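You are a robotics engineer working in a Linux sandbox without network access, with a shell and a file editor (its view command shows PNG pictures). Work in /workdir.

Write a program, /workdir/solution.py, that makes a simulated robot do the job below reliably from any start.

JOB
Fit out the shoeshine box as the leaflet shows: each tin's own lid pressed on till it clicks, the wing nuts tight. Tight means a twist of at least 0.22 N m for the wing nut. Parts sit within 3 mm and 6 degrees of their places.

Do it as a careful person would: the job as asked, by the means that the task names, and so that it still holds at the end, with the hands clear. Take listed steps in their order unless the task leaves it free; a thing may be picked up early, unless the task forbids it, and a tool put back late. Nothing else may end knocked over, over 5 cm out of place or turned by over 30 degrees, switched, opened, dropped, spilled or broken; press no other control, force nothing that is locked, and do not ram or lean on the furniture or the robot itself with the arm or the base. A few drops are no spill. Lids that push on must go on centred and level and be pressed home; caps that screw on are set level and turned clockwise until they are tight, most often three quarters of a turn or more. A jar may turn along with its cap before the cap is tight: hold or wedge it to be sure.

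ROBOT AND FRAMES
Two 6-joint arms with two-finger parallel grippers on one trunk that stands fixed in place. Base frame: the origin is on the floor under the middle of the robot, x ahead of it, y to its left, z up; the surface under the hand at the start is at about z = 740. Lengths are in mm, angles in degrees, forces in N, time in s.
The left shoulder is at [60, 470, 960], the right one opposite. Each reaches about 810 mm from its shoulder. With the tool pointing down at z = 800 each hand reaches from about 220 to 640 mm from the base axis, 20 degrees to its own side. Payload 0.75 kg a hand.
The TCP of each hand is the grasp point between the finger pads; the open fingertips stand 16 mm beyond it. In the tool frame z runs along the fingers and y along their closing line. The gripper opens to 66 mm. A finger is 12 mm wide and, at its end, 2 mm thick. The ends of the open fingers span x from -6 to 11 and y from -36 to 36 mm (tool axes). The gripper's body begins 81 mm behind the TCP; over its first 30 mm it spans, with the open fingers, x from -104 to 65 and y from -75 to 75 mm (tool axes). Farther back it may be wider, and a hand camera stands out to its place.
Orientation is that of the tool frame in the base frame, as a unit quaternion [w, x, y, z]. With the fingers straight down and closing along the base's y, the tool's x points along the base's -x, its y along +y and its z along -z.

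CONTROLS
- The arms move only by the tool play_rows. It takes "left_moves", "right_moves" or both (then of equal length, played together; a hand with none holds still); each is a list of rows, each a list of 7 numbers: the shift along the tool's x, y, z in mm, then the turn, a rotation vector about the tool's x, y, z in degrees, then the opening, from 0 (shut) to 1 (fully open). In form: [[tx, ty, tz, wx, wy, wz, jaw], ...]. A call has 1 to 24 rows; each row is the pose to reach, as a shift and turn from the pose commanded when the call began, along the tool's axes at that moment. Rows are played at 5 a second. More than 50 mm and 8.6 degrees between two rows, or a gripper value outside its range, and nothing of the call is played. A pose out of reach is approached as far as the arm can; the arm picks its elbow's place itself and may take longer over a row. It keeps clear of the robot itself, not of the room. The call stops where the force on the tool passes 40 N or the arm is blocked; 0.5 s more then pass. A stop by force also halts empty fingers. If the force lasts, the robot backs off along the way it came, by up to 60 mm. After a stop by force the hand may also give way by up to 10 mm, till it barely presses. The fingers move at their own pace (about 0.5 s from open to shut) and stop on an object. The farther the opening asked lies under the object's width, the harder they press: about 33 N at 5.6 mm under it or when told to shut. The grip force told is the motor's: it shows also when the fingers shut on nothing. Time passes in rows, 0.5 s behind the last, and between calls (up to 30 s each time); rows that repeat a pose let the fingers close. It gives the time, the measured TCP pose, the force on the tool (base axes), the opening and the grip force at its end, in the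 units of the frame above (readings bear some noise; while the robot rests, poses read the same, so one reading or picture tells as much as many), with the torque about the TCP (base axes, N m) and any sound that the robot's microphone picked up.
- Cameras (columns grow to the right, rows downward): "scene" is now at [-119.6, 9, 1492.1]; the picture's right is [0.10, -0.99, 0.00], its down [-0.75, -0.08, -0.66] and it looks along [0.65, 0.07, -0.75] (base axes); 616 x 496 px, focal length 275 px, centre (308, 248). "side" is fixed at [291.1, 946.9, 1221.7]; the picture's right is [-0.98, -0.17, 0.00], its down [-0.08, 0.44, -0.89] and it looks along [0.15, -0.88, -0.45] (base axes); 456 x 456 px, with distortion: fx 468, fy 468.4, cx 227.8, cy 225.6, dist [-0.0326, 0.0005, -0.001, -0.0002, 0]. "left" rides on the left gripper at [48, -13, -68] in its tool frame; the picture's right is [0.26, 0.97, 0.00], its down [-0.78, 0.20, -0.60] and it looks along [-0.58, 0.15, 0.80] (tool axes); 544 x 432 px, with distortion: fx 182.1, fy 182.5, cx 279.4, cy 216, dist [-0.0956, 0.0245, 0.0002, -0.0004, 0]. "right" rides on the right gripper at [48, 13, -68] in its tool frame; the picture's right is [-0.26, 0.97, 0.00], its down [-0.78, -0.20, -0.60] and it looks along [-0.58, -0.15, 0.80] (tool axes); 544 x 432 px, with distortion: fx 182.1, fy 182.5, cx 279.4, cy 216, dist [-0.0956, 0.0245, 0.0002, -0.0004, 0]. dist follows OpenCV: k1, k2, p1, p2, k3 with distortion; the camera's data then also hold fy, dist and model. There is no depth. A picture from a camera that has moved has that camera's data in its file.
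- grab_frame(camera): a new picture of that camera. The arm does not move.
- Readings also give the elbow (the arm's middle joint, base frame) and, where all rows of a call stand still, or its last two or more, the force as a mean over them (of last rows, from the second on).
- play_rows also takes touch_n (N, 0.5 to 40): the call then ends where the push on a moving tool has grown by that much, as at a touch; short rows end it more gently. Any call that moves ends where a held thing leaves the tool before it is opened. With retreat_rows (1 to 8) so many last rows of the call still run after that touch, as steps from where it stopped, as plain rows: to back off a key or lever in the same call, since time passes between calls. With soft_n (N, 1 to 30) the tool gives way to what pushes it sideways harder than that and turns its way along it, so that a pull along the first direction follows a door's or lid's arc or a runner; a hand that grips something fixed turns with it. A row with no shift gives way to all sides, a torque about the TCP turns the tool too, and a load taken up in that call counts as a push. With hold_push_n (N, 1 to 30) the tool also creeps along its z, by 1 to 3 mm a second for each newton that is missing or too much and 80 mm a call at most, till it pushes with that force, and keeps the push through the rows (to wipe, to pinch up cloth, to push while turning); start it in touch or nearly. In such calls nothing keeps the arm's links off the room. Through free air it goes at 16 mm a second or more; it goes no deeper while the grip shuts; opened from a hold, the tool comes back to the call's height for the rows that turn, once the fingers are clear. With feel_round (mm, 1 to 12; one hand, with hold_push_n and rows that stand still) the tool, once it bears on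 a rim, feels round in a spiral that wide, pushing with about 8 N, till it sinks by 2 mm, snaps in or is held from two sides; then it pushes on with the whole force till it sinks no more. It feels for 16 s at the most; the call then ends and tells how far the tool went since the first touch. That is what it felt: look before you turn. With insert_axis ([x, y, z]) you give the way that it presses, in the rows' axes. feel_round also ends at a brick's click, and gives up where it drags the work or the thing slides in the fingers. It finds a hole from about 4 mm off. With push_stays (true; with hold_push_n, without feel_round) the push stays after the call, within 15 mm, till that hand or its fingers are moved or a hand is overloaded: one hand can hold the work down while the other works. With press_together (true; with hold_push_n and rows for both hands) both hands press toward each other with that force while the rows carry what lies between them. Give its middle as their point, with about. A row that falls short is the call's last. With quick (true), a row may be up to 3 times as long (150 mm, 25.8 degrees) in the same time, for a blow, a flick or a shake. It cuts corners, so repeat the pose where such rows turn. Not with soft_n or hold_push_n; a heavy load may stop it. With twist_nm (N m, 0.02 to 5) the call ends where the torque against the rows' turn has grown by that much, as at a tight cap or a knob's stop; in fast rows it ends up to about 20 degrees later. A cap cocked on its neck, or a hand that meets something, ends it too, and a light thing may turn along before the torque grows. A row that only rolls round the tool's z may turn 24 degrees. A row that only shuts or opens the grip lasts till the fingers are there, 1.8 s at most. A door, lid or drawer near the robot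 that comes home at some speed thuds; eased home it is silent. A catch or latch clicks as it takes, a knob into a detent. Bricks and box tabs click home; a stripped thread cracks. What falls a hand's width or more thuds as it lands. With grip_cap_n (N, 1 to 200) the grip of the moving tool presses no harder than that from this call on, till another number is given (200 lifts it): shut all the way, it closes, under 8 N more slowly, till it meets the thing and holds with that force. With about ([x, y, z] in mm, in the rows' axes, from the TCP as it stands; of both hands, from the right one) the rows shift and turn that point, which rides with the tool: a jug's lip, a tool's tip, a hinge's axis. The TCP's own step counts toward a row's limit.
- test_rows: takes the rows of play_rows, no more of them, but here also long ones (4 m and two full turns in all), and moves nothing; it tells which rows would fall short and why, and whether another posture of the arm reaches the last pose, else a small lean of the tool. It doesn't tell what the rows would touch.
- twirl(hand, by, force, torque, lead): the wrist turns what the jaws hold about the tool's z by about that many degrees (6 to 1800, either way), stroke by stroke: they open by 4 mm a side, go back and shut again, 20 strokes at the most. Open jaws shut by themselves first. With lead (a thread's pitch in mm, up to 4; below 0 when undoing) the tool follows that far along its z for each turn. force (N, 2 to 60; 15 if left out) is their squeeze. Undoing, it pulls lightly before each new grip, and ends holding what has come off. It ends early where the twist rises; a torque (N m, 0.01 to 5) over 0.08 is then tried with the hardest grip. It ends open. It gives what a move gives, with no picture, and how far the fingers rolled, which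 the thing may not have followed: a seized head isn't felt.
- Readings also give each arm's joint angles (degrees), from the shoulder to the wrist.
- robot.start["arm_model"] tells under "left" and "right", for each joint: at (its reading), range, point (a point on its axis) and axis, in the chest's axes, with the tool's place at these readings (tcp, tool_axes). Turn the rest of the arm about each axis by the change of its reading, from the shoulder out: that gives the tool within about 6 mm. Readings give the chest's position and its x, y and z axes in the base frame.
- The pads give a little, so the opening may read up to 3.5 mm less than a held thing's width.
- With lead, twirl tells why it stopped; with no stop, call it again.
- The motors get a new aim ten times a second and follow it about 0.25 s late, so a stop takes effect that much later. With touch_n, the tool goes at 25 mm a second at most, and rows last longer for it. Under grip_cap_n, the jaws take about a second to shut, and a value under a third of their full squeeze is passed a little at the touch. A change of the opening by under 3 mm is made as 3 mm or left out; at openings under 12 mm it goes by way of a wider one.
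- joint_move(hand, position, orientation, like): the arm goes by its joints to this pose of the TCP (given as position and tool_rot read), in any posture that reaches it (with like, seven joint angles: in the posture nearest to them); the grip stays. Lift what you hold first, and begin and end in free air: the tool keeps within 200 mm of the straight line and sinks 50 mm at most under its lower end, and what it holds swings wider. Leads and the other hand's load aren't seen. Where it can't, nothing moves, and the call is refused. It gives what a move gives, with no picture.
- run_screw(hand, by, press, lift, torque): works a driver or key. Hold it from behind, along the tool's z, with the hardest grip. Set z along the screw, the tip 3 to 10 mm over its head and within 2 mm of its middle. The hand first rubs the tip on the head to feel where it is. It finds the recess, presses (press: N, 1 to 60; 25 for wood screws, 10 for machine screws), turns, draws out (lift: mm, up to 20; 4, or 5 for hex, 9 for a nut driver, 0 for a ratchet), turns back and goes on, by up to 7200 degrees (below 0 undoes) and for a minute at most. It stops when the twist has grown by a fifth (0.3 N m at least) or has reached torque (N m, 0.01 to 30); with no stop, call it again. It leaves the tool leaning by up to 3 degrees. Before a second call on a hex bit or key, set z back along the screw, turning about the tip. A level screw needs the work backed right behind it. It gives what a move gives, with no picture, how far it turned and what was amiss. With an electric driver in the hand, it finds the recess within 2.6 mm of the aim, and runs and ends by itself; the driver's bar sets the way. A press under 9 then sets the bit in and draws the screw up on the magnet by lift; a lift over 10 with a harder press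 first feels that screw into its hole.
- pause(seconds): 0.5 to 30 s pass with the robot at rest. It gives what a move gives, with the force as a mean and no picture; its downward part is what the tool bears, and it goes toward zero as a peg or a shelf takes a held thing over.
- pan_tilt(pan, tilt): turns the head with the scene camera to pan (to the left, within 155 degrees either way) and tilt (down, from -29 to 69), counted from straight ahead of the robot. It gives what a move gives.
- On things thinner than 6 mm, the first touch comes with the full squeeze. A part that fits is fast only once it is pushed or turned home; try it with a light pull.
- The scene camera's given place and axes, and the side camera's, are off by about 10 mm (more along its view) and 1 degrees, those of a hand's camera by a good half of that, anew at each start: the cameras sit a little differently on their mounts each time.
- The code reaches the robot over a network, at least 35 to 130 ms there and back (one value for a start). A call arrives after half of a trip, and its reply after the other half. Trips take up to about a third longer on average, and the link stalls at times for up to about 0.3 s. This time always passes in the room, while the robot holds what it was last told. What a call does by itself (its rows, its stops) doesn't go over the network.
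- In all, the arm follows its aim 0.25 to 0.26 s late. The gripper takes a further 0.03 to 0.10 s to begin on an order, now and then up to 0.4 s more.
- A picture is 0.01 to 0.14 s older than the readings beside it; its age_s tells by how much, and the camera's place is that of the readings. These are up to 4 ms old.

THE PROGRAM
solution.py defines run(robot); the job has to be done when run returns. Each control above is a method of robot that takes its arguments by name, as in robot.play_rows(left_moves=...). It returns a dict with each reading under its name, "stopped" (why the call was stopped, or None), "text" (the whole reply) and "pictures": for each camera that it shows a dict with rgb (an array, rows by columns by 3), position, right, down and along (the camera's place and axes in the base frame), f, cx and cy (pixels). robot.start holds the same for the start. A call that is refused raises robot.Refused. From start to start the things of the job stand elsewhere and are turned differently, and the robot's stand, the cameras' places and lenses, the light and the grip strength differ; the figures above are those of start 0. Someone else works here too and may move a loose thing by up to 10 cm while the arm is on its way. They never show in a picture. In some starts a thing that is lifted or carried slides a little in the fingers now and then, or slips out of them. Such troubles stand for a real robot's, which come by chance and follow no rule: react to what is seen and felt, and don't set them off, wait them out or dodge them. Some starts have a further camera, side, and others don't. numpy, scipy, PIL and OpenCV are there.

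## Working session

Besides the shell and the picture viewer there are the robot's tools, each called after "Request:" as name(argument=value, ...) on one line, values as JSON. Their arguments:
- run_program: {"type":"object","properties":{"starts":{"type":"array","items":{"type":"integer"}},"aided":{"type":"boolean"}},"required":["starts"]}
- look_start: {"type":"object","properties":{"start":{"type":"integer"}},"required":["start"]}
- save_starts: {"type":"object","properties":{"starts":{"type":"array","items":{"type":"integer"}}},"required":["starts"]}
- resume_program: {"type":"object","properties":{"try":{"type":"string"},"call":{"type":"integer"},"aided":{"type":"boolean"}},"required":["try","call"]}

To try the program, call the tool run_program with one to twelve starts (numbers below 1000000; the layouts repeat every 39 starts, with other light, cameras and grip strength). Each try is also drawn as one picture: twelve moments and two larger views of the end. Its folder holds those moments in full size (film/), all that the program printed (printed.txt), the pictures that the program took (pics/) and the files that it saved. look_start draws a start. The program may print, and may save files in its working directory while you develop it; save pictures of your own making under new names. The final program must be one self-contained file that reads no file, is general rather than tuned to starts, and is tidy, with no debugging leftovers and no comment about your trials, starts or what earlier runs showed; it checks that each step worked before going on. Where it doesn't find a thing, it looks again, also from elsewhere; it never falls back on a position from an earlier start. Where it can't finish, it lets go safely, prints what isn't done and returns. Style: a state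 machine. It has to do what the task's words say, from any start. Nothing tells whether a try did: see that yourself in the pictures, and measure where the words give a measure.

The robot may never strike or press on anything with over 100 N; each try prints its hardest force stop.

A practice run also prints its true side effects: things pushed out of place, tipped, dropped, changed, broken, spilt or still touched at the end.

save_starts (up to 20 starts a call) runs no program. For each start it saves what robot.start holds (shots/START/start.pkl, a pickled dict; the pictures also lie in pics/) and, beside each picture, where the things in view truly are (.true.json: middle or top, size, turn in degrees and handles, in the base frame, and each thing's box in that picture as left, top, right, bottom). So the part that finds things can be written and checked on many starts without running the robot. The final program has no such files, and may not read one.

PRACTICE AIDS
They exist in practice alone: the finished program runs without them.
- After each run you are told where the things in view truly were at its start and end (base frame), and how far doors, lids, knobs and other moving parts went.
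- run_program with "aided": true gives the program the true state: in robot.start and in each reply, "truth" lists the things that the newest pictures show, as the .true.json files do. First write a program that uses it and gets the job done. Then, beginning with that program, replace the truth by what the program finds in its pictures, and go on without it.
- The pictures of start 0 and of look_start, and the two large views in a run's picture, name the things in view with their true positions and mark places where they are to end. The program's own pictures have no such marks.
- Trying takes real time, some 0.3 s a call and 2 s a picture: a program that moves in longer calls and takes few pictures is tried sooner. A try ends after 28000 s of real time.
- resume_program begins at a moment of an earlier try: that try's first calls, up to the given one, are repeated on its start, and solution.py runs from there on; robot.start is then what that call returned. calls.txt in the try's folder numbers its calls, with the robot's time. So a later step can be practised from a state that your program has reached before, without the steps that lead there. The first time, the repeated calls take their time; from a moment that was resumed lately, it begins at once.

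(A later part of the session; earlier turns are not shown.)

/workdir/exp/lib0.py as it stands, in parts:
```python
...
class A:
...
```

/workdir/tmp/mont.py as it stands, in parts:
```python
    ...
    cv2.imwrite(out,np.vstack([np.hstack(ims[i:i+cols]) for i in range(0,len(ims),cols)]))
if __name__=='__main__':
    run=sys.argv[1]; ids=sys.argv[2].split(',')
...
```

View /workdir/tmp/a.png

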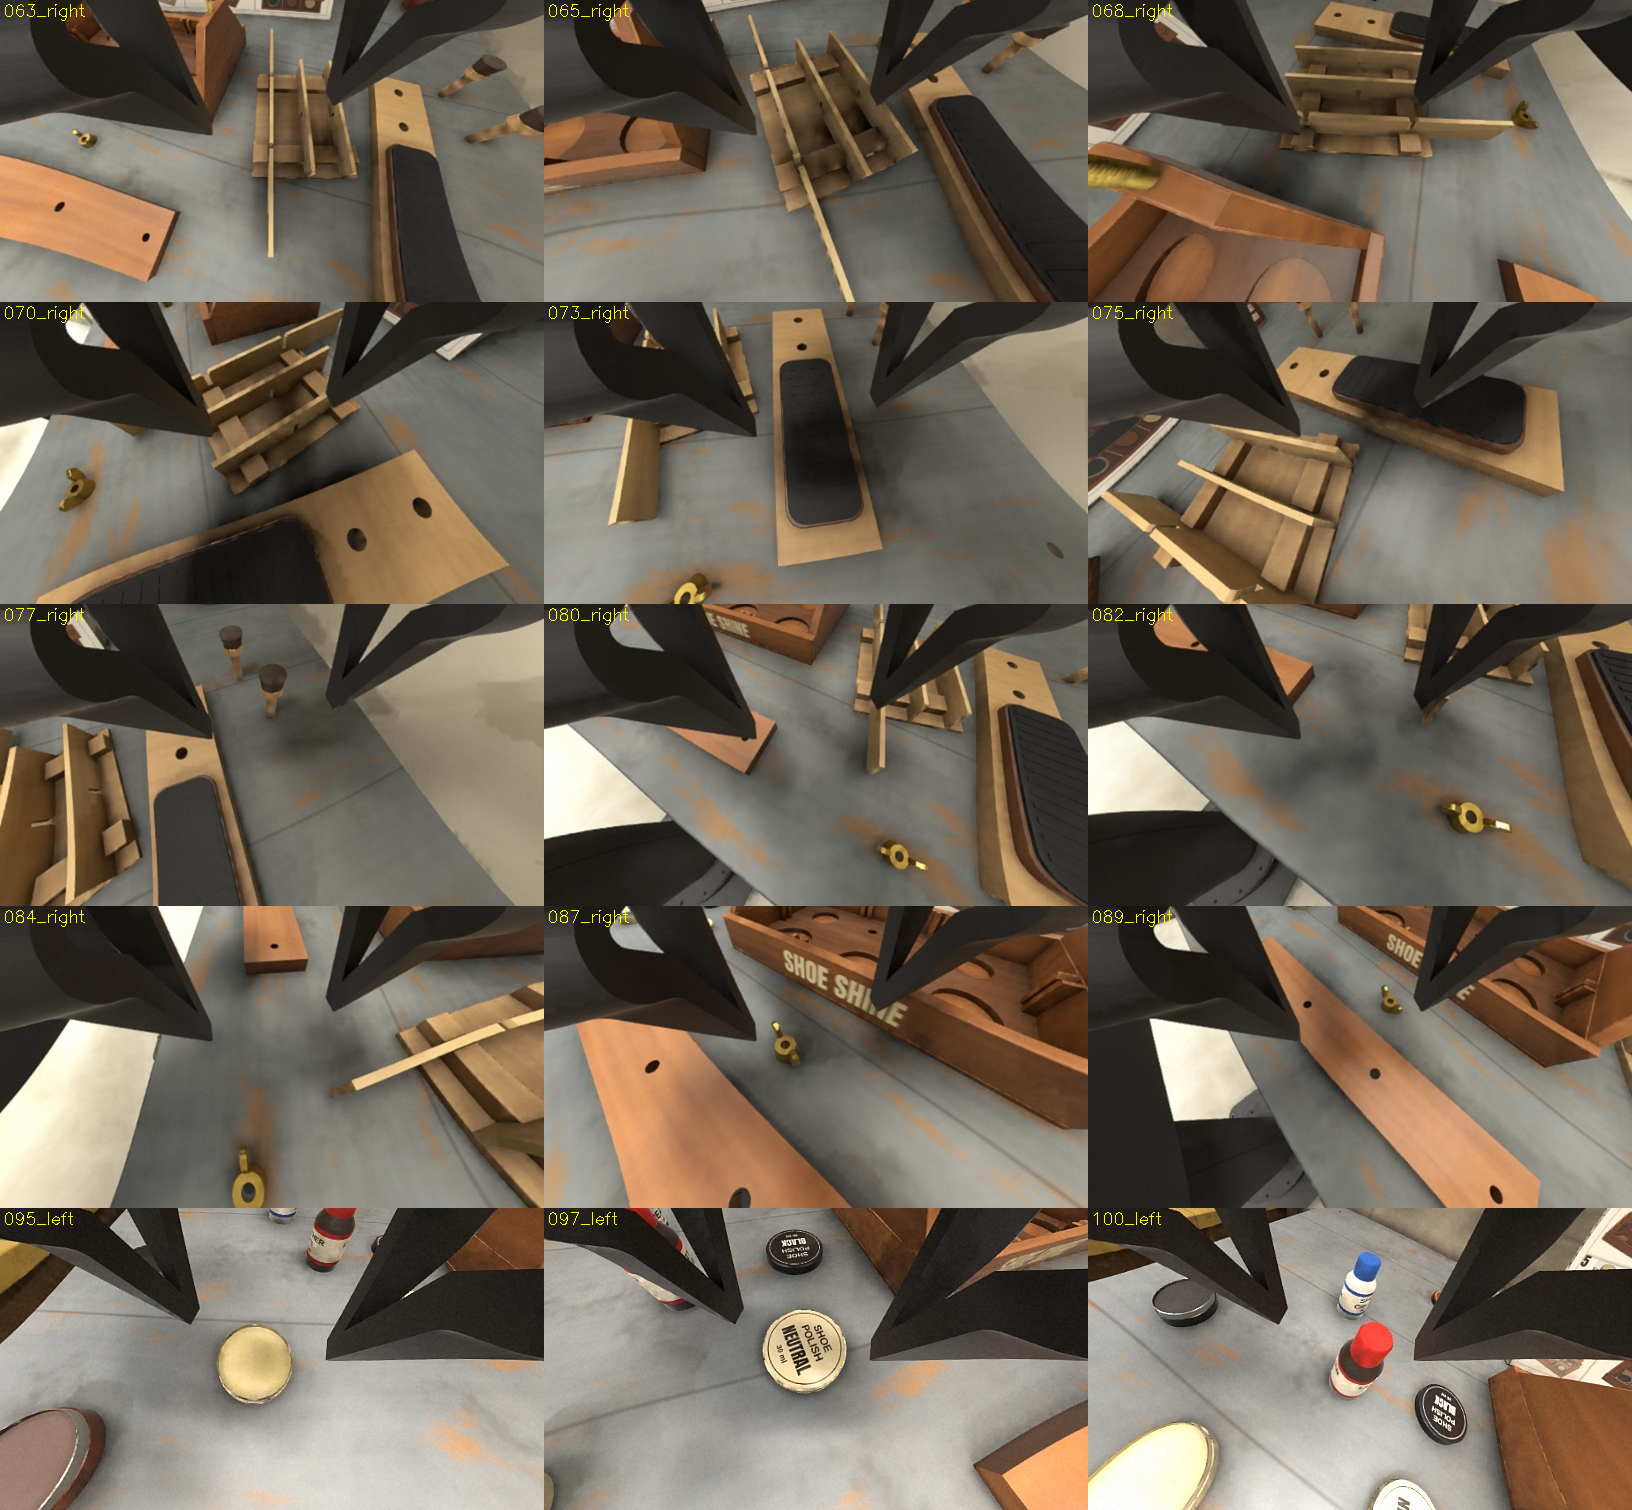

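```bash
cd /workdir; cat > src/a_geo.py <<'E'
import math

import cv2
import numpy as np
from scipy.spatial.transform import Rotation

# ---------------------------------------------------------------- rigid motions

EX, EY, EZ = np.eye(3)
DOWN = np.diag([-1.0, 1.0, -1.0])


def vec(*values):
    return np.array(values, float)


def norm(v):
    return float(np.linalg.norm(v))


def unit(v):
    return np.asarray(v, float) / max(norm(v), 1e-12)


def wrap(angle, period=360.0):
    return (angle + period / 2) % period - period / 2


def rx(angle):
    c, s = math.cos(math.radians(angle)), math.sin(math.radians(angle))
    return np.array([[1, 0, 0], [0, c, -s], [0, s, c]])


def ry(angle):
    c, s = math.cos(math.radians(angle)), math.sin(math.radians(angle))
    return np.array([[c, 0, s], [0, 1, 0], [-s, 0, c]])


def rz(angle):
    c, s = math.cos(math.radians(angle)), math.sin(math.radians(angle))
    return np.array([[c, -s, 0], [s, c, 0], [0, 0, 1]])


def turn(rotvec):
    """The matrix of a rotation vector given in degrees."""
    return cv2.Rodrigues(np.radians(np.asarray(rotvec, float)))[0]


def rotvec(R):
    """The rotation vector of a matrix, in degrees."""
    return Rotation.from_matrix(R[:3, :3]).as_rotvec(degrees=True)


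def pose(p=(0, 0, 0), R=None):
    T = np.eye(4)
    T[:3, 3] = p
    if R is not None:
        T[:3, :3] = R
    return T


def flat(x, y, z, yaw=0.0):
    return pose((x, y, z), rz(yaw))


def inv(T):
    return pose(-T[:3, :3].T @ T[:3, 3], T[:3, :3].T)


def at(T, points):
    return np.asarray(points, float) @ T[:3, :3].T + T[:3, 3]


def shifted(T, by):
    return pose(T[:3, 3] + by, T[:3, :3])


def raised(T, height):
    return shifted(T, EZ * height)


def yaw_of(T):
    return math.degrees(math.atan2(T[1, 0], T[0, 0]))


def tilt_of(T):
    return math.degrees(math.acos(min(1.0, max(-1.0, T[2, 2]))))


def step(d):
    """The small motion (shift in mm, turn in degrees) as a pose."""
    return pose(d[:3], turn(d[3:]))


def unstep(T):
    return np.r_[T[:3, 3], rotvec(T)]


def blend(A, B, share):
    return A @ step(unstep(inv(A) @ B) * share)


def skew(v):
    return np.array([[0, -v[2], v[1]], [v[2], 0, -v[0]], [-v[1], v[0], 0]])


# ---------------------------------------------------------------- arm kinematics

SIDE = {"left": -1.0, "right": 1.0}
SHOULDER = {"left": vec(60, 470, 960), "right": vec(60, -470, 960)}
UPPER_ARM, ELBOW_BEND, FOREARM, HAND = 305.85, 11.23, 300.0, 199.7
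FLANGE = np.array([[0.0, 0, 1], [0, 1, 0], [-1, 0, 0]])
JOINT_LOW = vec(-172, -100, 20, -170, -100, -170)
JOINT_HIGH = vec(172, 68, 170, 170, 122, 170)


def arm_chain(hand, q):
    """Tool pose, joint points and joint axes at the six joint angles q."""
    s = SIDE[hand]
    base = rz(s * q[0])
    elbow = SHOULDER[hand] + base @ ry(q[1] + ELBOW_BEND) @ EZ * UPPER_ARM
    fore = base @ ry(q[1] + q[2] - 90)
    wrist = elbow + fore[:, 0] * FOREARM
    rolled = fore @ rx(s * q[3])
    bent = rolled @ ry(q[4])
    tool = pose(wrist + bent[:, 0] * HAND, bent @ rx(s * q[5]) @ FLANGE)
    points = np.array([SHOULDER[hand], SHOULDER[hand], elbow, wrist, wrist, wrist])
    axes = np.array([s * EZ, base[:, 1], base[:, 1], s * fore[:, 0], rolled[:, 1], s * bent[:, 0]])
    return tool, points, axes


def forward(hand, q):
    return arm_chain(hand, q)[0]


def jacobian(hand, q):
    """Shift (mm) and turn (degrees) of the tool, in base axes, for a degree of each joint."""
    tool, points, axes = arm_chain(hand, q)
    return np.vstack([np.cross(axes, tool[:3, 3] - points).T * math.pi / 180, axes.T])


def joints_for(hand, T):
    """Joint angles (elbow up, wrist bent down) for a tool pose; None beyond the arm's length."""
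    s = SIDE[hand]
    w = T[:3, 3] - T[:3, 2] * HAND - SHOULDER[hand]
    length = norm(w)
    if not 60 < length < UPPER_ARM + FOREARM:
        return None
    heading = math.degrees(math.atan2(w[1], w[0]))
    bend = math.degrees(math.acos((length ** 2 - UPPER_ARM ** 2 - FOREARM ** 2) / (2 * UPPER_ARM * FOREARM)))
    lift = math.degrees(math.acos((length ** 2 + UPPER_ARM ** 2 - FOREARM ** 2) / (2 * UPPER_ARM * length)))
    q1 = math.degrees(math.atan2(math.hypot(w[0], w[1]), w[2])) - lift - ELBOW_BEND
    q2 = bend + ELBOW_BEND
    M = (rz(heading) @ ry(q1 + q2 - 90)).T @ T[:3, :3] @ FLANGE.T
    q4 = math.degrees(math.acos(min(1.0, max(-1.0, M[0, 0]))))
    q3 = math.degrees(math.atan2(M[1, 0], -M[2, 0]))
    q5 = math.degrees(math.atan2(M[0, 1], M[0, 2]))
    return vec(s * heading, q1, q2, s * q3, q4, s * q5)
E
cat > tmp/j.py <<'E'
import sys,pickle; sys.path.insert(0,'src')
from a_geo import *
np.set_printoptions(precision=2,suppress=True,linewidth=170)
def rp(o,h):
    q=o[h+'_tool_rot']; return pose(o[h+'_position'],Rotation.from_quat([q[1],q[2],q[3],q[0]]).as_matrix())
L=pickle.load(open('runs/006_start0/log.pkl','rb'))
cmd={h:rp(L[0][2],h) for h in SIDE}
prev={h:joints_for(h,cmd[h]) for h in SIDE}
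for i,(n,k,o) in enumerate(L):
    for h in SIDE:
        if h+'_moves' in k:
            cmd[h]=cmd[h]@step(np.array(k[h+'_moves'][-1][:6]))
            q=np.delete(o[h+'_joint angles'],2); qc=joints_for(h,cmd[h]); qr=joints_for(h,rp(o,h))
            if i<40 or (i>86 and i<125): print(i,h[0],'fk',(forward(h,q)[:3,3]-o[h+'_position']).round(1),'dq',(qc-prev[h]).round(1),'lag',qc-qr)
            prev[h]=qc
print(L[5][2].keys(), L[-1][2]['chest position'])
E
python3 tmp/j.py
```

```text
1 l fk [ 0.2 -0.4  0.3] dq [-55.7 -37.8  43.8   0.1  -6.9 -55.6] lag [ 0.34 -0.32 -0.24 -0.49  0.14  0.13]
2 r fk [0.1 0.1 0. ] dq [-45.7 -30.   35.7   0.   -6.5 -45.4] lag [ 0.51 -0.32  0.01 -0.71  0.02  0.65]
4 r fk [ 0.1 -0.2  0.5] dq [ 38.9  39.2 -27.1  -0.  -22.1  -4.8] lag [ 0.02  0.47 -0.76 -0.17 -0.26 -0.09]
6 r fk [ 0.1 -0.2 -0.3] dq [ 0.  0.  0.  0.  0. 45.] lag [ 0.    0.2  -0.26 -0.24 -0.29  0.31]
8 r fk [ 0.1 -0.1  0. ] dq [  2.5   5.    7.7   0.  -27.7  -0. ] lag [ 0.06  0.5   0.14 -0.12 -0.14 -0.01]
10 r fk [-0.3  0.2 -0.2] dq [ -3.7   4.1  -5.1   0.   -4.  -45. ] lag [-0.11  0.45 -0.58 -0.03 -0.22 -0.53]
12 r fk [ 0.4 -0.1  0.1] dq [  0.   -3.   -3.4  -0.    6.4 -60. ] lag [-0.04 -1.35 -0.23 -0.2  -0.45 -0.24]
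14 r fk [-0.3  0.  -0.2] dq [  0.2  12.1  -2.2   0.  -15.  100. ] lag [ 0.16  0.17 -0.14 -0.48 -0.66  0.37]
16 r fk [-0.1 -0.1 -0.3] dq [ 3.5 -3.4  6.4 -0.   2.  10. ] lag [ 0.01 -1.45  0.71 -0.24 -0.13  0.51]
18 r fk [-0.2  0.5  0.3] dq [ -8.   -6.6 -13.2   0.   24.8  50. ] lag [ 0.03 -1.37 -0.71 -0.24  0.27  0.45]
20 r fk [-0.6  0.1  0.2] dq [ -12.1   -0.    -3.    -0.    18.  -140. ] lag [ 0.03 -0.81  0.37 -0.76  0.05  0.17]
22 r fk [ 0.2 -0.1  0.2] dq [  1.6 -12.5  23.   -0.  -10.5  40. ] lag [ 0.3  -1.09  0.45 -0.53 -0.42  0.77]
24 r fk [-0.3  0.2 -0. ] dq [ 20.6   1.9  16.8  -0.  -28.7  45. ] lag [ 0.    0.56  0.45 -0.16 -0.64  0.1 ]
26 r fk [-0.3 -0.1  0.1] dq [  0.   -5.7 -23.3   0.   39.    0. ] lag [ 0.04 -0.8  -0.76 -0.08  0.48 -0.01]
28 r fk [0.4 0.1 0.1] dq [-43.4 -31.1  23.3   0.   17.8 -40.2] lag [ 0.51 -0.41  0.29 -1.05 -0.03  0.55]
29 l fk [ 0.2  0.1 -0.3] dq [ 46.   53.  -49.1   0.  -13.9  -4.8] lag [ 0.12  0.28 -0.1  -0.3  -0.39 -0.21]
31 l fk [-0.1  0.1  0. ] dq [ 0.  0.  0.  0.  0. 45.] lag [ 0.13  0.01  0.27 -0.28 -0.28  0.43]
33 l fk [ 0.2  0.3 -0.2] dq [  1.6   3.9   8.2  -0.  -27.   -0. ] lag [ 0.19  0.29  0.91 -0.46 -1.05  0.4 ]
35 l fk [-0.1 -0.4  0. ] dq [ -3.7   3.9  -5.4   0.   -3.5 -45. ] lag [-0.08  0.16  0.08 -0.26 -0.86 -0.29]
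37 l fk [-0.3 -0.1  0.1] dq [  0.   -2.1  -4.1  -0.    6.2 -60. ] lag [-0.1  -1.66 -0.13 -0.58 -0.21  0.39]
39 l fk [0.2 0.1 0.5] dq [ -0.2  11.8  -4.1   0.  -12.7 100. ] lag [ 0.11  0.17  0.   -0.2  -0.79 -0.04]
87 l fk [-0.1 -0.2 -0. ] dq [-23.6   7.8  -0.4  -0.   12.6 -30. ] lag [-0.36  0.24 -0.52 -1.42 -0.06  0.16]
89 l fk [-0.2 -0.5  0.6] dq [ 38.5   1.7 -21.2  -0.   19.5  -0. ] lag [-0.1   0.73 -0.82 -0.55  0.39 -0.04]
90 l fk [-0.  -0.1  0.3] dq [-0.1  0.1 -0.2  0.   0.1 -0.1] lag [-0.17  0.56 -0.58 -0.59  0.2  -0.11]
91 l fk [ 0.   0.4 -0.3] dq [-0.1  0.1 -0.2  0.   0.1 -0.1] lag [-0.22  0.65 -0.76 -0.59  0.3  -0.15]
92 l fk [0.3 0.2 0.3] dq [-0.1  0.1 -0.2  0.   0.1 -0.1] lag [-0.29  0.55 -0.62 -0.59  0.26 -0.23]
93 l fk [-0.2 -0.1 -0.1] dq [-0.1  0.1 -0.2  0.   0.1 -0.1] lag [-0.21  0.48 -0.56 -0.59  0.26 -0.15]
94 l fk [-0.1 -0.2  0.1] dq [-0.1  0.1 -0.2  0.   0.1 -0.1] lag [-0.29  0.62 -0.61 -0.59  0.18 -0.08]
95 l fk [-0.   0.4 -0.3] dq [-0.1  0.1 -0.2  0.   0.1 -0.1] lag [-0.23  0.5  -0.42 -0.59  0.11 -0.02]
96 l fk [-0.  -0.3  0.1] dq [-0.2  0.3 -0.4  0.   0.2 -0.2] lag [-0.26  0.49 -0.46 -0.51  0.02  0.03]
97 l fk [-0.3  0.3 -0.1] dq [-0.2  0.3 -0.4  0.   0.2 -0.2] lag [-0.24  0.38 -0.42 -0.55 -0.03  0.06]
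98 l fk [ 0.2  0.3 -0.1] dq [ 0.1 -0.1  0.2 -0.  -0.1  0.1] lag [-0.1   0.23  0.   -0.55 -0.31  0.2 ]
99 l fk [ 0.1  0.3 -0.1] dq [ 0.1 -0.1  0.2 -0.  -0.1  0.1] lag [-0.01  0.08  0.24 -0.55 -0.4   0.28]
100 l fk [0.1 0.4 0. ] dq [ 0.1 -0.1  0.2 -0.  -0.1  0.1] lag [ 0.06 -0.08  0.47 -0.55 -0.47  0.35]
101 l fk [0.1 0.4 0. ] dq [ 0.1 -0.1  0.2 -0.  -0.1  0.1] lag [ 0.14 -0.21  0.69 -0.55 -0.55  0.43]
102 l fk [0.3 0.2 0.4] dq [ 0.1 -0.1  0.2 -0.  -0.1  0.1] lag [ 0.22 -0.26  0.39 -0.55 -0.2   0.41]
103 l fk [-0.3 -0.1  0.2] dq [ 0.1 -0.1  0.2 -0.  -0.1  0.1] lag [ 0.26 -0.46  0.64 -0.47 -0.4   0.42]
104 l fk [0.1 0.8 0.1] dq [ 0.1 -0.1  0.2 -0.  -0.1  0.1] lag [ 0.24 -0.58  0.56 -0.55 -0.42  0.44]
105 l fk [0.3 0.5 0.3] dq [ 0.1 -0.1  0.2 -0.  -0.1  0.1] lag [ 0.24 -0.68  0.58 -0.56 -0.33  0.44]
106 l fk [0.2 0.3 0.1] dq [ 0.1 -0.1  0.2 -0.  -0.1  0.1] lag [ 0.27 -0.8   0.59 -0.6  -0.34  0.48]
107 l fk [-0.1  0.3 -0.1] dq [ 0.1 -0.1  0.2 -0.  -0.1  0.1] lag [ 0.25 -0.91  0.34 -0.56 -0.22  0.46]
108 l fk [ 0.   0.2 -0.1] dq [-0.1 -0.1  0.2  0.  -0.1 -0.1] lag [ 0.15 -1.    0.47 -0.56 -0.27  0.36]
109 l fk [0.1 0.1 0.5] dq [-0.1 -0.1  0.2  0.  -0.1 -0.1] lag [ 0.07 -1.1   0.46 -0.6  -0.27  0.29]
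110 l fk [-0.3  0.5 -0.2] dq [-0.1 -0.1  0.2  0.  -0.1 -0.1] lag [-0.05 -1.22  0.5  -0.57 -0.44  0.15]
111 l fk [0.1 0.2 0.2] dq [-0.1 -0.1  0.2  0.  -0.1 -0.1] lag [-0.18 -1.17  0.49 -0.53 -0.36  0.01]
112 l fk [ 0.3  0.4 -0.2] dq [-0.1 -0.1  0.2  0.  -0.1 -0.1] lag [-0.22 -1.04  0.38 -0.52 -0.39  0.08]
113 l fk [-0.4 -0.2  0.2] dq [-0.1 -0.1  0.2  0.  -0.1 -0.1] lag [-0.12 -1.16  0.56 -0.52 -0.44  0.18]
114 l fk [0.2 0.5 0. ] dq [-0.2 -0.2  0.3  0.  -0.1 -0.2] lag [-0.14 -1.15  0.68 -0.52 -0.58  0.15]
115 l fk [-0.2 -0.2  0. ] dq [-0.2 -0.2  0.3  0.  -0.1 -0.2] lag [-0.15 -1.15  0.58 -0.51 -0.49  0.04]
116 l fk [0.4 0.3 0. ] dq [ 0.1  0.1 -0.2 -0.   0.1  0.1] lag [-0.04 -1.02  0.38 -0.51 -0.42  0.15]
117 l fk [ 0.4  0.3 -0.1] dq [ 0.1  0.1 -0.2 -0.   0.1  0.1] lag [ 0.06 -0.91  0.23 -0.51 -0.37  0.25]
118 l fk [ 0.4  0.3 -0.2] dq [ 0.1  0.1 -0.2 -0.   0.1  0.1] lag [ 0.17 -0.79  0.07 -0.51 -0.33  0.36]
119 l fk [0.4 0.3 0.4] dq [ 0.1  0.1 -0.2 -0.   0.1  0.1] lag [ 0.26 -0.63 -0.14 -0.47 -0.17  0.43]
120 l fk [ 0.2 -0.1  0.6] dq [ 0.1  0.1 -0.2 -0.   0.1  0.1] lag [ 0.22 -0.58 -0.17 -0.48 -0.2   0.39]
121 l fk [-0.3  0.2  0.1] dq [ 0.1  0.1 -0.2 -0.   0.1  0.1] lag [ 0.27 -0.44 -0.28 -0.56 -0.08  0.47]
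122 l fk [-0.2  0.1  0.1] dq [ 0.1  0.1 -0.2 -0.   0.1  0.1] lag [ 0.26 -0.31 -0.28 -0.52 -0.09  0.44]
123 l fk [-0.1  0.1  0.3] dq [ 0.1  0.1 -0.2 -0.   0.1  0.1] lag [ 0.28 -0.17 -0.34 -0.6  -0.03  0.5 ]
124 l fk [ 0.2 -0.   0.6] dq [ 0.1  0.1 -0.2 -0.   0.1  0.1] lag [ 0.27 -0.1  -0.43 -0.6  -0.01  0.49]
dict_keys(['stopped', 'text', 'taken', 'pictures']) [-0.0, -0.2, 959.9]
```

```bash
cd /workdir; cat > tmp/zoom.py <<'E'
import cv2,sys,numpy as np,glob
def zoom(a,x0,y0,x1,y1,s,grid=20,gamma=1.0):
    b=cv2.resize(a[y0:y1,x0:x1],None,fx=s,fy=s,interpolation=cv2.INTER_CUBIC)
    if gamma!=1: b=(255*(b/255.)**gamma).astype(np.uint8)
    if grid:
        for x in range((x0//grid+1)*grid,x1,grid):
            X=int((x-x0+.5)*s); cv2.line(b,(X,0),(X,8),(0,255,0),1); cv2.putText(b,str(x),(X-12,20),0,0.4,(0,255,0),1)
            for y in range((y0//grid+1)*grid,y1,grid): cv2.circle(b,(X,int((y-y0+.5)*s)),1,(0,255,0),-1)
        for y in range((y0//grid+1)*grid,y1,grid):
            Y=int((y-y0+.5)*s); cv2.line(b,(0,Y),(8,Y),(0,255,0),1); cv2.putText(b,str(y),(10,Y+4),0,0.4,(0,255,0),1)
    return b
if __name__=='__main__':
    f=glob.glob(f'runs/{sys.argv[1]}*/pics/{int(sys.argv[2]):03d}_*.png')[0]
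    a=cv2.imread(f)
    if a.shape[1]==544: a=cv2.rotate(a,cv2.ROTATE_180)
    cv2.imwrite('tmp/a.png',zoom(a,*eval(sys.argv[3]),gamma=float(sys.argv[4]) if len(sys.argv)>4 else 1))
E
python3 tmp/zoom.py 006 12 "100,190,544,432,4" 0.7
```

```text
(no output)
```

View /workdir/tmp/a.png

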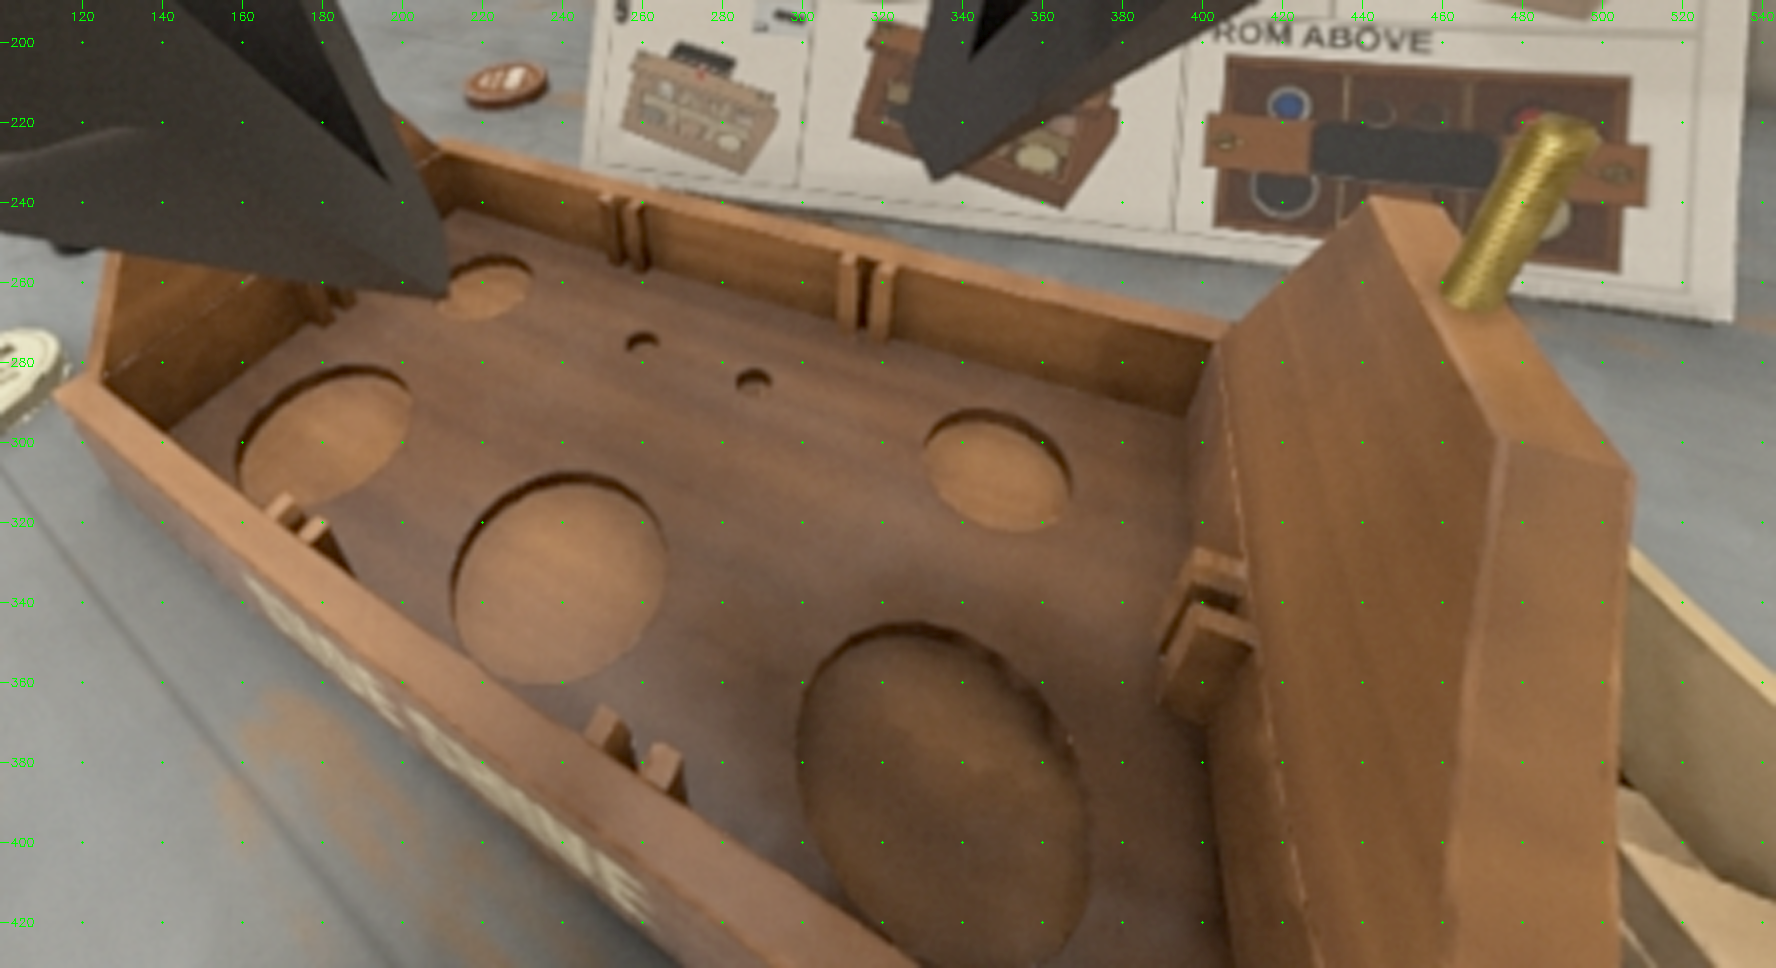

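```bash
cd /workdir; cat > src/b_vision.py <<'E'
# ---------------------------------------------------------------- pictures and edge models


class View:
    """One picture with its lens and the camera's place as it was read."""

    def __init__(self, picture):
        self.rgb = np.asarray(picture["rgb"], np.float32)
        self.height, self.width = self.rgb.shape[:2]
        self.focal = vec(picture["f"], picture.get("fy", picture["f"]))
        self.centre = vec(picture["cx"], picture["cy"]) + PIXEL_ORIGIN
        self.dist = np.asarray(picture.get("dist", np.zeros(5)), float)
        axes = np.column_stack([picture["right"], picture["down"], picture["along"]])
        self.read = pose(picture["position"], Rotation.from_matrix(axes).as_matrix())
        self.tone = np.log(cv2.GaussianBlur(self.rgb, (0, 0), 0.6) + 25.0)

    def project(self, points):
        """Pixels of points given in the camera's frame."""
        points = np.asarray(points, float)
        depth = np.maximum(points[..., 2], 1e-3)
        x, y = np.clip(points[..., 0] / depth, -4, 4), np.clip(points[..., 1] / depth, -4, 4)
        k1, k2, p1, p2, k3 = self.dist
        r2 = x * x + y * y
        radial = 1 + r2 * (k1 + r2 * (k2 + r2 * k3))
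        u = x * radial + 2 * p1 * x * y + p2 * (r2 + 2 * x * x)
        v = y * radial + p1 * (r2 + 2 * y * y) + 2 * p2 * x * y
        return np.stack([u, v], -1) * self.focal + self.centre

    def rays(self, pixels):
        """Directions, in the camera's frame, that pixels look along."""
        pixels = np.asarray(pixels, float)
        xy = (pixels - self.centre) / self.focal
        for _ in range(25):
            ray = np.concatenate([xy, np.ones_like(xy[..., :1])], -1)
            xy = xy + 0.6 * (pixels - self.project(ray)) / self.focal
        return np.concatenate([xy, np.ones_like(xy[..., :1])], -1)

    def inside(self, pixels, margin=2.0):
        u, v = pixels[..., 0], pixels[..., 1]
        return (u > margin) & (v > margin) & (u < self.width - 1 - margin) & (v < self.height - 1 - margin)

    @staticmethod
    def sample(image, pixels):
        pixels = np.asarray(pixels, np.float32)
        grid = pixels.reshape(-1, pixels.shape[-2], 2)
        out = cv2.remap(image, grid[..., 0], grid[..., 1], cv2.INTER_LINEAR, borderMode=cv2.BORDER_REPLICATE)
        return out.reshape(pixels.shape[:-1] + image.shape[2:])


PIXEL_ORIGIN = -0.5


def circle(radius, z, centre=(0, 0), count=16):
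    a = np.arange(count) * 2 * math.pi / count
    return np.column_stack([centre[0] + radius * np.cos(a), centre[1] + radius * np.sin(a), np.full(count, z)])


def corners(xs, ys, zs):
    return np.array([[x, y, z] for x in xs for y in ys for z in zs], float)


def hull_planes(points):
    planes = ConvexHull(points).equations
    return planes[np.unique(np.round(planes, 3) + 0.0, axis=0, return_index=True)[1]]


class Shape:
    """A rigid thing: short pieces of its edges, and convex solids that hide what lies behind."""

    def __init__(self):
        self.rows, self.cones, self.solids, self.wells = [], [], [], []

    def line(self, a, b, weight=1.0, spacing=7.0):
        a, b = np.asarray(a, float), np.asarray(b, float)
        count = max(1, round(norm(b - a) / spacing))
        for k in range(count):
            self.rows.append(np.r_[a + (b - a) * (k + 0.5) / count, (b - a) * 0.4 / count, weight])

    def outline(self, points, weight=1.0, spacing=7.0):
        for a, b in zip(points, np.roll(points, -1, axis=0)):
            self.line(a, b, weight, spacing)

    def ring(self, radius, z, centre=(0, 0), weight=1.0):
        count = int(np.clip(round(radius * 1.3), 12, 36))
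        for p in circle(radius, z, centre, count):
            tangent = vec(centre[1] - p[1], p[0] - centre[0], 0) * 0.7 * math.pi / count
            self.rows.append(np.r_[p, tangent, weight])

    def well(self, radius, top, bottom, centre, weight=1.0):
        """A round hole: its rim, and the edge of its floor as far as the rim shows it."""
        self.ring(radius, top, centre, weight)
        first = len(self.rows)
        self.ring(radius, bottom, centre, weight)
        self.wells.append((first, len(self.rows), vec(*centre), radius, top))

    def solid(self, points):
        self.solids.append(np.asarray(points, float))

    def cone(self, r0, z0, r1, z1, centre=(0, 0), weight=1.0):
        self.solid(np.vstack([circle(r0, z0, centre), circle(r1, z1, centre)]))
        if weight:
            self.cones.append((vec(*centre), r0, z0, r1, z1, weight))

    def block(self, xs, ys, zs, top=1.0, sides=1.0, foot=1.0, spacing=7.0):
        self.solid(corners(xs, ys, zs))
        rim = [(xs[0], ys[0]), (xs[1], ys[0]), (xs[1], ys[1]), (xs[0], ys[1])]
        for z, weight in ((zs[1], top), (zs[0], foot)):
            if weight:
                self.outline([(x, y, z) for x, y in rim], weight, spacing)
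        for x, y in rim if sides else []:
            self.line((x, y, zs[0]), (x, y, zs[1]), sides, spacing)

    def done(self):
        self.rows = np.array(self.rows).reshape(-1, 7)
        planes = [hull_planes(s) for s in self.solids]
        self.starts = np.cumsum([0] + [len(p) for p in planes[:-1]])
        self.planes = np.vstack(planes)
        self.points = np.vstack(self.solids)
        return self

    def hides(self, eye, points, grow=-0.25):
        """Which points lie behind or in this shape, seen from eye (both in its frame)."""
        near = (self.planes[:, :3] @ eye + self.planes[:, 3] - grow).astype(np.float32)
        far = (points @ self.planes[:, :3].T + self.planes[:, 3] - grow).astype(np.float32)
        cross = near / np.where(np.abs(near - far) < 1e-6, 1e-6, near - far)
        enter = np.where(near > 0, np.where(far > 0, 2, cross), 0)
        leave = np.where((near <= 0) & (far > 0), cross, 1)
        return (np.maximum.reduceat(enter, self.starts, 1) < np.minimum.reduceat(leave, self.starts, 1)).any(1)

    def pieces(self, eye):
        """Edge pieces (middle, half length, weight) seen from eye, and whether the shape itself shows them."""
        rows = [self.rows]
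        for centre, r0, z0, r1, z1, weight in self.cones:
            off = eye[:2] - centre
            at_eye = r0 + (r1 - r0) * (eye[2] - z0) / (z1 - z0)
            spread = math.acos(np.clip(at_eye / max(norm(off), 1e-6), -1, 1))
            count = max(1, round(abs(z1 - z0) / 5))
            share = (np.arange(count)[:, None] + 0.5) / count
            for side in (-1, 1):
                a = math.atan2(off[1], off[0]) + side * spread
                low, high = (np.r_[centre + r * vec(math.cos(a), math.sin(a)), z] for r, z in ((r0, z0), (r1, z1)))
                shown = weight * (abs(at_eye) < 0.9 * norm(off))
                rest = np.tile(np.r_[(high - low) * 0.4 / count, shown], (count, 1))
                rows.append(np.hstack([low + (high - low) * share, rest]))
        rows = np.vstack(rows)
        shown = (rows[:, 6] > 0) & ~self.hides(eye, rows[:, :3])
        for first, last, centre, radius, top in self.wells:
            p = rows[first:last, :3]
            through = p + (eye - p) * ((top - p[:, 2:]) / (eye[2] - p[:, 2:]))
            shown[first:last] &= np.linalg.norm(through[:, :2] - centre, axis=1) < radius - 1.0
        return rows, shown


def seen_pieces(view, shape, T, screens=()):
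    """The pieces of a shape at pose T (camera's frame) that no screen (shape, pose, margin) hides."""
    rows, shown = shape.pieces(inv(T)[:3, 3])
    points = at(T, rows[:, :3])
    shown &= (points[:, 2] > 12) & view.inside(view.project(points), 3)
    for screen, place, margin in screens:
        index = np.flatnonzero(shown)
        if len(index):
            back = inv(place)
            shown[index] = ~screen.hides(back[:3, 3], at(back, points[index]), margin)
    return rows[shown], np.flatnonzero(shown)


class Edges:
    """The picture's edges found across the pieces of a shape, and how the pieces move with its pose."""

    def __init__(self, view, rows, T, reach):
        middle, half = at(T, rows[:, :3]), rows[:, 3:6] @ T[:3, :3].T
        self.pixels = view.project(middle)
        along = (view.project(middle + half) - view.project(middle - half)) / 2
        length = np.maximum(np.linalg.norm(along, axis=1), 1e-6)
        self.normals = along[:, ::-1] * vec(1, -1) / length[:, None]
        self.weights = rows[:, 6] * np.minimum(length / 2.0, 1.0)
        self.slopes = np.column_stack([((view.project(middle + 0.01 * axis) - self.pixels) * self.normals).sum(1) / 0.01
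                                       for axis in T[:3, :3].T])
        self.jacobian = np.hstack([self.slopes, np.cross(rows[:, :3], self.slopes) * math.pi / 180])
        offsets = np.arange(-reach - 1.5, reach + 1.6, 0.5)
        spots = self.pixels[:, None] + along[:, None] * np.linspace(-1, 1, 4)[:, None]
        profile = view.sample(view.tone, spots[:, :, None] + self.normals[:, None, None] * offsets[:, None]).mean(1)
        strength = np.linalg.norm(profile[:, 2:] - profile[:, :-2], axis=2)
        before, here, after = strength[:, :-2], strength[:, 1:-1], strength[:, 2:]
        peak = np.where((here > before) & (here >= after), here, 0)
        best = np.argsort(-peak, axis=1)[:, :int(np.clip(reach, 3, 9))]
        fine = 0.25 * (after - before) / np.maximum(2 * here - before - after, 1e-6)
        self.offsets = np.take_along_axis(offsets[2:-2] + fine, best, 1)
        self.contrast = np.take_along_axis(peak, best, 1)
        self.strength = self.contrast ** 2 / (self.contrast ** 2 + FAINT_EDGE ** 2)

    def support(self, moves, blur):
        """How well the pieces lie on edges after each of these small motions."""
        grid = np.arange(-60, 60.01, 0.5)
        table = (self.strength[:, :, None] * np.exp(-0.5 * ((grid - self.offsets[:, :, None]) / blur) ** 2)).max(1)
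        index = np.clip(np.rint(moves @ self.jacobian.T * 2).astype(np.int32) + 120, 0, 240)
        return table.astype(np.float32)[np.arange(len(table)), index] @ self.weights

    def nearest(self, move, blur):
        """For each piece the offset of the edge it belongs to, and the trust in that."""
        like = self.strength * np.exp(-0.5 * ((self.offsets - (self.jacobian @ move)[:, None]) / blur) ** 2)
        total = like.sum(1) + 1e-9
        return (like * self.offsets).sum(1) / total, np.minimum(like.max(1) * 1.0, 1.0)


FAINT_EDGE = 0.035
EDGE_NOISE = 0.7
RANDOM = np.random.default_rng(0)


class Fit:
    """A shape's pose in a camera's frame, what the picture tells about it, and the share of edges found."""

    def __init__(self, T, information, gradient, score, amount):
        self.T, self.information, self.gradient, self.score, self.amount = T, information, gradient, score, amount


def search_moves(edges, spread, start, reach):
    """Draw motions from the prior and narrow down on the few that lay the pieces on edges best."""
    root = np.linalg.cholesky(spread)
    values, axes = np.linalg.eigh((edges.jacobian @ root).T @ (edges.jacobian @ root) / len(edges.weights))
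    visible = np.sqrt(np.maximum(values, 1e-9))
    draws = RANDOM.normal(size=(4000, 6)) * np.minimum(1.2, visible)
    blur = max(1.0, reach / 6)
    while True:
        merit = edges.support(start + draws @ (root @ axes).T, blur) / edges.weights.sum()
        merit = merit - 0.004 * (draws ** 2).sum(1)
        kept = draws[np.argsort(-merit)[:60]]
        if blur <= 0.9:
            break
        jitter = np.minimum(0.5 * blur / visible, 0.4 * np.minimum(1, visible))
        draws = np.vstack([kept, np.repeat(kept, 25, 0) + RANDOM.normal(size=(1500, 6)) * jitter])
        blur *= 0.7
    return start + root @ axes @ kept[0]


def fit_shape(view, shape, T0, spread, screens=(), search=True):
    """Lay a shape on the picture's edges, from the pose T0 with the covariance spread (shape's frame)."""
    T, prior = T0, np.linalg.inv(spread)
    for blurs in ((None,) if search else ()) + ((2.0, 1.5, 1.2), (1.2, 1.0, 0.8), (0.8, 0.7, 0.7)):
        rows = seen_pieces(view, shape, T, screens)[0]
        if len(rows) < 6:
            return None
        edges, move, off = Edges(view, rows, T, 5), np.zeros(6), unstep(inv(T0) @ T)
        if blurs is None:
            typical = np.percentile(np.sqrt(((edges.jacobian @ spread) * edges.jacobian).sum(1)), 80)
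            if typical > 1.0:
                reach = min(45, math.ceil(3 * typical) + 2)
                pick = np.sort(RANDOM.permutation(len(rows))[:300])
                T = T @ step(search_moves(Edges(view, rows[pick], T, reach), spread, -off, reach))
            continue
        for blur in blurs:
            offset, trust = edges.nearest(move, blur)
            weighted = edges.jacobian * (trust * edges.weights / EDGE_NOISE ** 2)[:, None]
            information, gradient = weighted.T @ edges.jacobian, weighted.T @ offset
            move = np.linalg.solve(information + prior, gradient - prior @ off)
        T = T @ step(move)
    score = float(trust @ edges.weights / edges.weights.sum())
    return Fit(T, information, gradient - information @ move, score, float(edges.weights.sum()))
E
sed -i 's/^from scipy.spatial.transform import Rotation/from scipy.spatial import ConvexHull\nfrom scipy.spatial.transform import Rotation/' src/a_geo.py
cat > dev.py <<'E'
import glob,pickle,sys,os,json,time
for _f in sorted(glob.glob('/workdir/src/[a-y]_*.py')): exec(compile(open(_f).read(),_f,'exec'))
sys.path.insert(0,'/workdir/tmp')
from mont import mont
np.set_printoptions(precision=2,suppress=True,linewidth=190)
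def rp(o,h):
    q=o[h+'_tool_rot']; return pose(o[h+'_position'],Rotation.from_quat([q[1],q[2],q[3],q[0]]).as_matrix())
def load(run): return pickle.load(open(glob.glob(f'/workdir/runs/{run}*/log.pkl')[0],'rb'))
def canvas(view,s=3,gamma=0.8):
    a=(255*(view.rgb[:,:,::-1]/255)**gamma).astype(np.uint8)
    return cv2.resize(a,None,fx=s,fy=s,interpolation=cv2.INTER_CUBIC)
def draw(im,view,shape,T,screens=(),col=(0,255,0)):
    s=im.shape[1]/view.width
    rows=seen_pieces(view,shape,T,screens)[0]
    a=view.project(at(T,rows[:,:3]-rows[:,3:6]*.6)); b=view.project(at(T,rows[:,:3]+rows[:,3:6]*.6))
    for p,q in zip(a,b): cv2.line(im,tuple(np.rint(((p+.5)*s-.5)*16).astype(int)),tuple(np.rint(((q+.5)*s-.5)*16).astype(int)),col,1,cv2.LINE_AA,4)
    return im
def flip(im): return cv2.rotate(im,cv2.ROTATE_180)
def adj(T):
    R=T[:3,:3]; A=np.zeros((6,6)); A[:3,:3]=R; A[3:,3:]=R; A[:3,3:]=skew(T[:3,3])@R*math.pi/180; return A
E
cat > tmp/b0.py <<'E'
from dev import *
from scipy.optimize import least_squares
L=load('006')
pics=[(i,k['camera'],o['pictures'][k['camera']]) for i,(n,k,o) in enumerate(L) if n=='grab_frame']
print([(i,c) for i,c,p in pics])
v=View(pics[4][2])
names='H t te zg wg zd px py bx by dx dy'.split()
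x0=[46,9,10,118,27,14,94,40,94,40,18,40]
def pts(x):
    H,t,te,zg,wg,zd,px,py,bx,by,dx,dy=x
    return [((-153,-86,H),(57,393)),((153-te,wg,zg),(1372,198)),((153,wg,zg),(1442,207)),((153-te,-wg,zg),(1497,437)),((153,-wg,zg),(1632,470)),
    ((153-te,86-t,H),(1218,345)),((153-te,86-t,zd),(1187,417)),((-153+te,86-t,zd),(460,210)),((-153+te,-86+t,H),(103,385)),((-153+te,86-t,H),(437,150)),
    ((-px,-py,zd),(325,435)),((0,-py,zd),(558,573)),((px,-py,zd),(940,785)),((bx,by,zd),(997,470)),((-bx,by,zd),(485,288)),((-dx,dy,zd),(642,342)),((dx,dy,zd),(753,381)),((153-te/2,0,150),(1567,130))]
T0=inv(v.read)@flat(513,-46,740,-88)
def res(z):
    P=pts(z[6:]); T=T0@step(z[:6])
    uv=np.array([[543-(a/4+100-.5),431-(b/4+190-.5)] for _,(a,b) in P])
    return np.r_[(v.project(at(T,[p for p,_ in P]))-uv).ravel(),(z[6:]-x0)*0.02]
r=least_squares(res,np.r_[np.zeros(6),x0]); print(r.x[:6],dict(zip(names,r.x[6:].round(1).tolist())),r.fun)
E
PYTHONPATH=. python3 tmp/b0.py
```

```text
Traceback (most recent call last):
  File "/workdir/tmp/b0.py", line 1, in <module>
    from dev import *
  File "/workdir/dev.py", line 2, in <module>
    for _f in sorted(glob.glob('/workdir/src/[a-y]_*.py')): exec(compile(open(_f).read(),_f,'exec'))
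                                                            ~~~~^^^^^^^^^^^^^^^^^^^^^^^^^^^^^^^^^^^^
  File "/workdir/src/a_geo.py", line 3, in <module>
    import cv2
ModuleNotFoundError: No module named 'cv2'
```

```bash
cd /workdir; echo $PYTHONPATH; cat > py <<'E'
#!/bin/sh
cd /workdir; PYTHONPATH=/workdir:$PYTHONPATH OMP_NUM_THREADS=1 OPENBLAS_NUM_THREADS=1 exec python3 "$@"
E
chmod +x py; ./py tmp/b0.py
```

```text
[(3, 'scene'), (5, 'right'), (7, 'right'), (9, 'right'), (11, 'right'), (13, 'right'), (15, 'right'), (17, 'right'), (19, 'right'), (21, 'right'), (23, 'right'), (25, 'right'), (27, 'right'), (30, 'left'), (32, 'left'), (34, 'left'), (36, 'left'), (38, 'left'), (40, 'left'), (42, 'left'), (44, 'left'), (46, 'left'), (48, 'left'), (50, 'left'), (52, 'left'), (55, 'right'), (57, 'right'), (59, 'right'), (61, 'right'), (63, 'right'), (65, 'right'), (67, 'right'), (69, 'right'), (71, 'right'), (73, 'right'), (75, 'right'), (77, 'right'), (80, 'left'), (82, 'left'), (84, 'left'), (86, 'left'), (88, 'left')]
[-7.62  7.84  4.    1.02  2.92 -2.84] {'H': 43.2, 't': 10.6, 'te': 9.2, 'zg': 122.7, 'wg': 25.3, 'zd': 10.6, 'px': 96.8, 'py': 41.4, 'bx': 95.5, 'by': 37.9, 'dx': 21.0, 'dy': 39.5} [ 0.07 -0.94 -0.3   0.26 -0.41 -0.33 -0.35  0.26  0.27 -0.47  0.16  1.07  0.23 -1.16  0.2   0.05 -0.4   0.32 -1.57 -0.01  1.24  0.2   0.54 -0.31  0.04  0.9   0.2   0.36  0.61  0.06 -0.54
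 -0.33 -0.45 -0.32  0.27  0.16 -0.06  0.03 -0.02  0.09 -0.03 -0.07  0.06  0.03  0.03 -0.04  0.06 -0.01]
```

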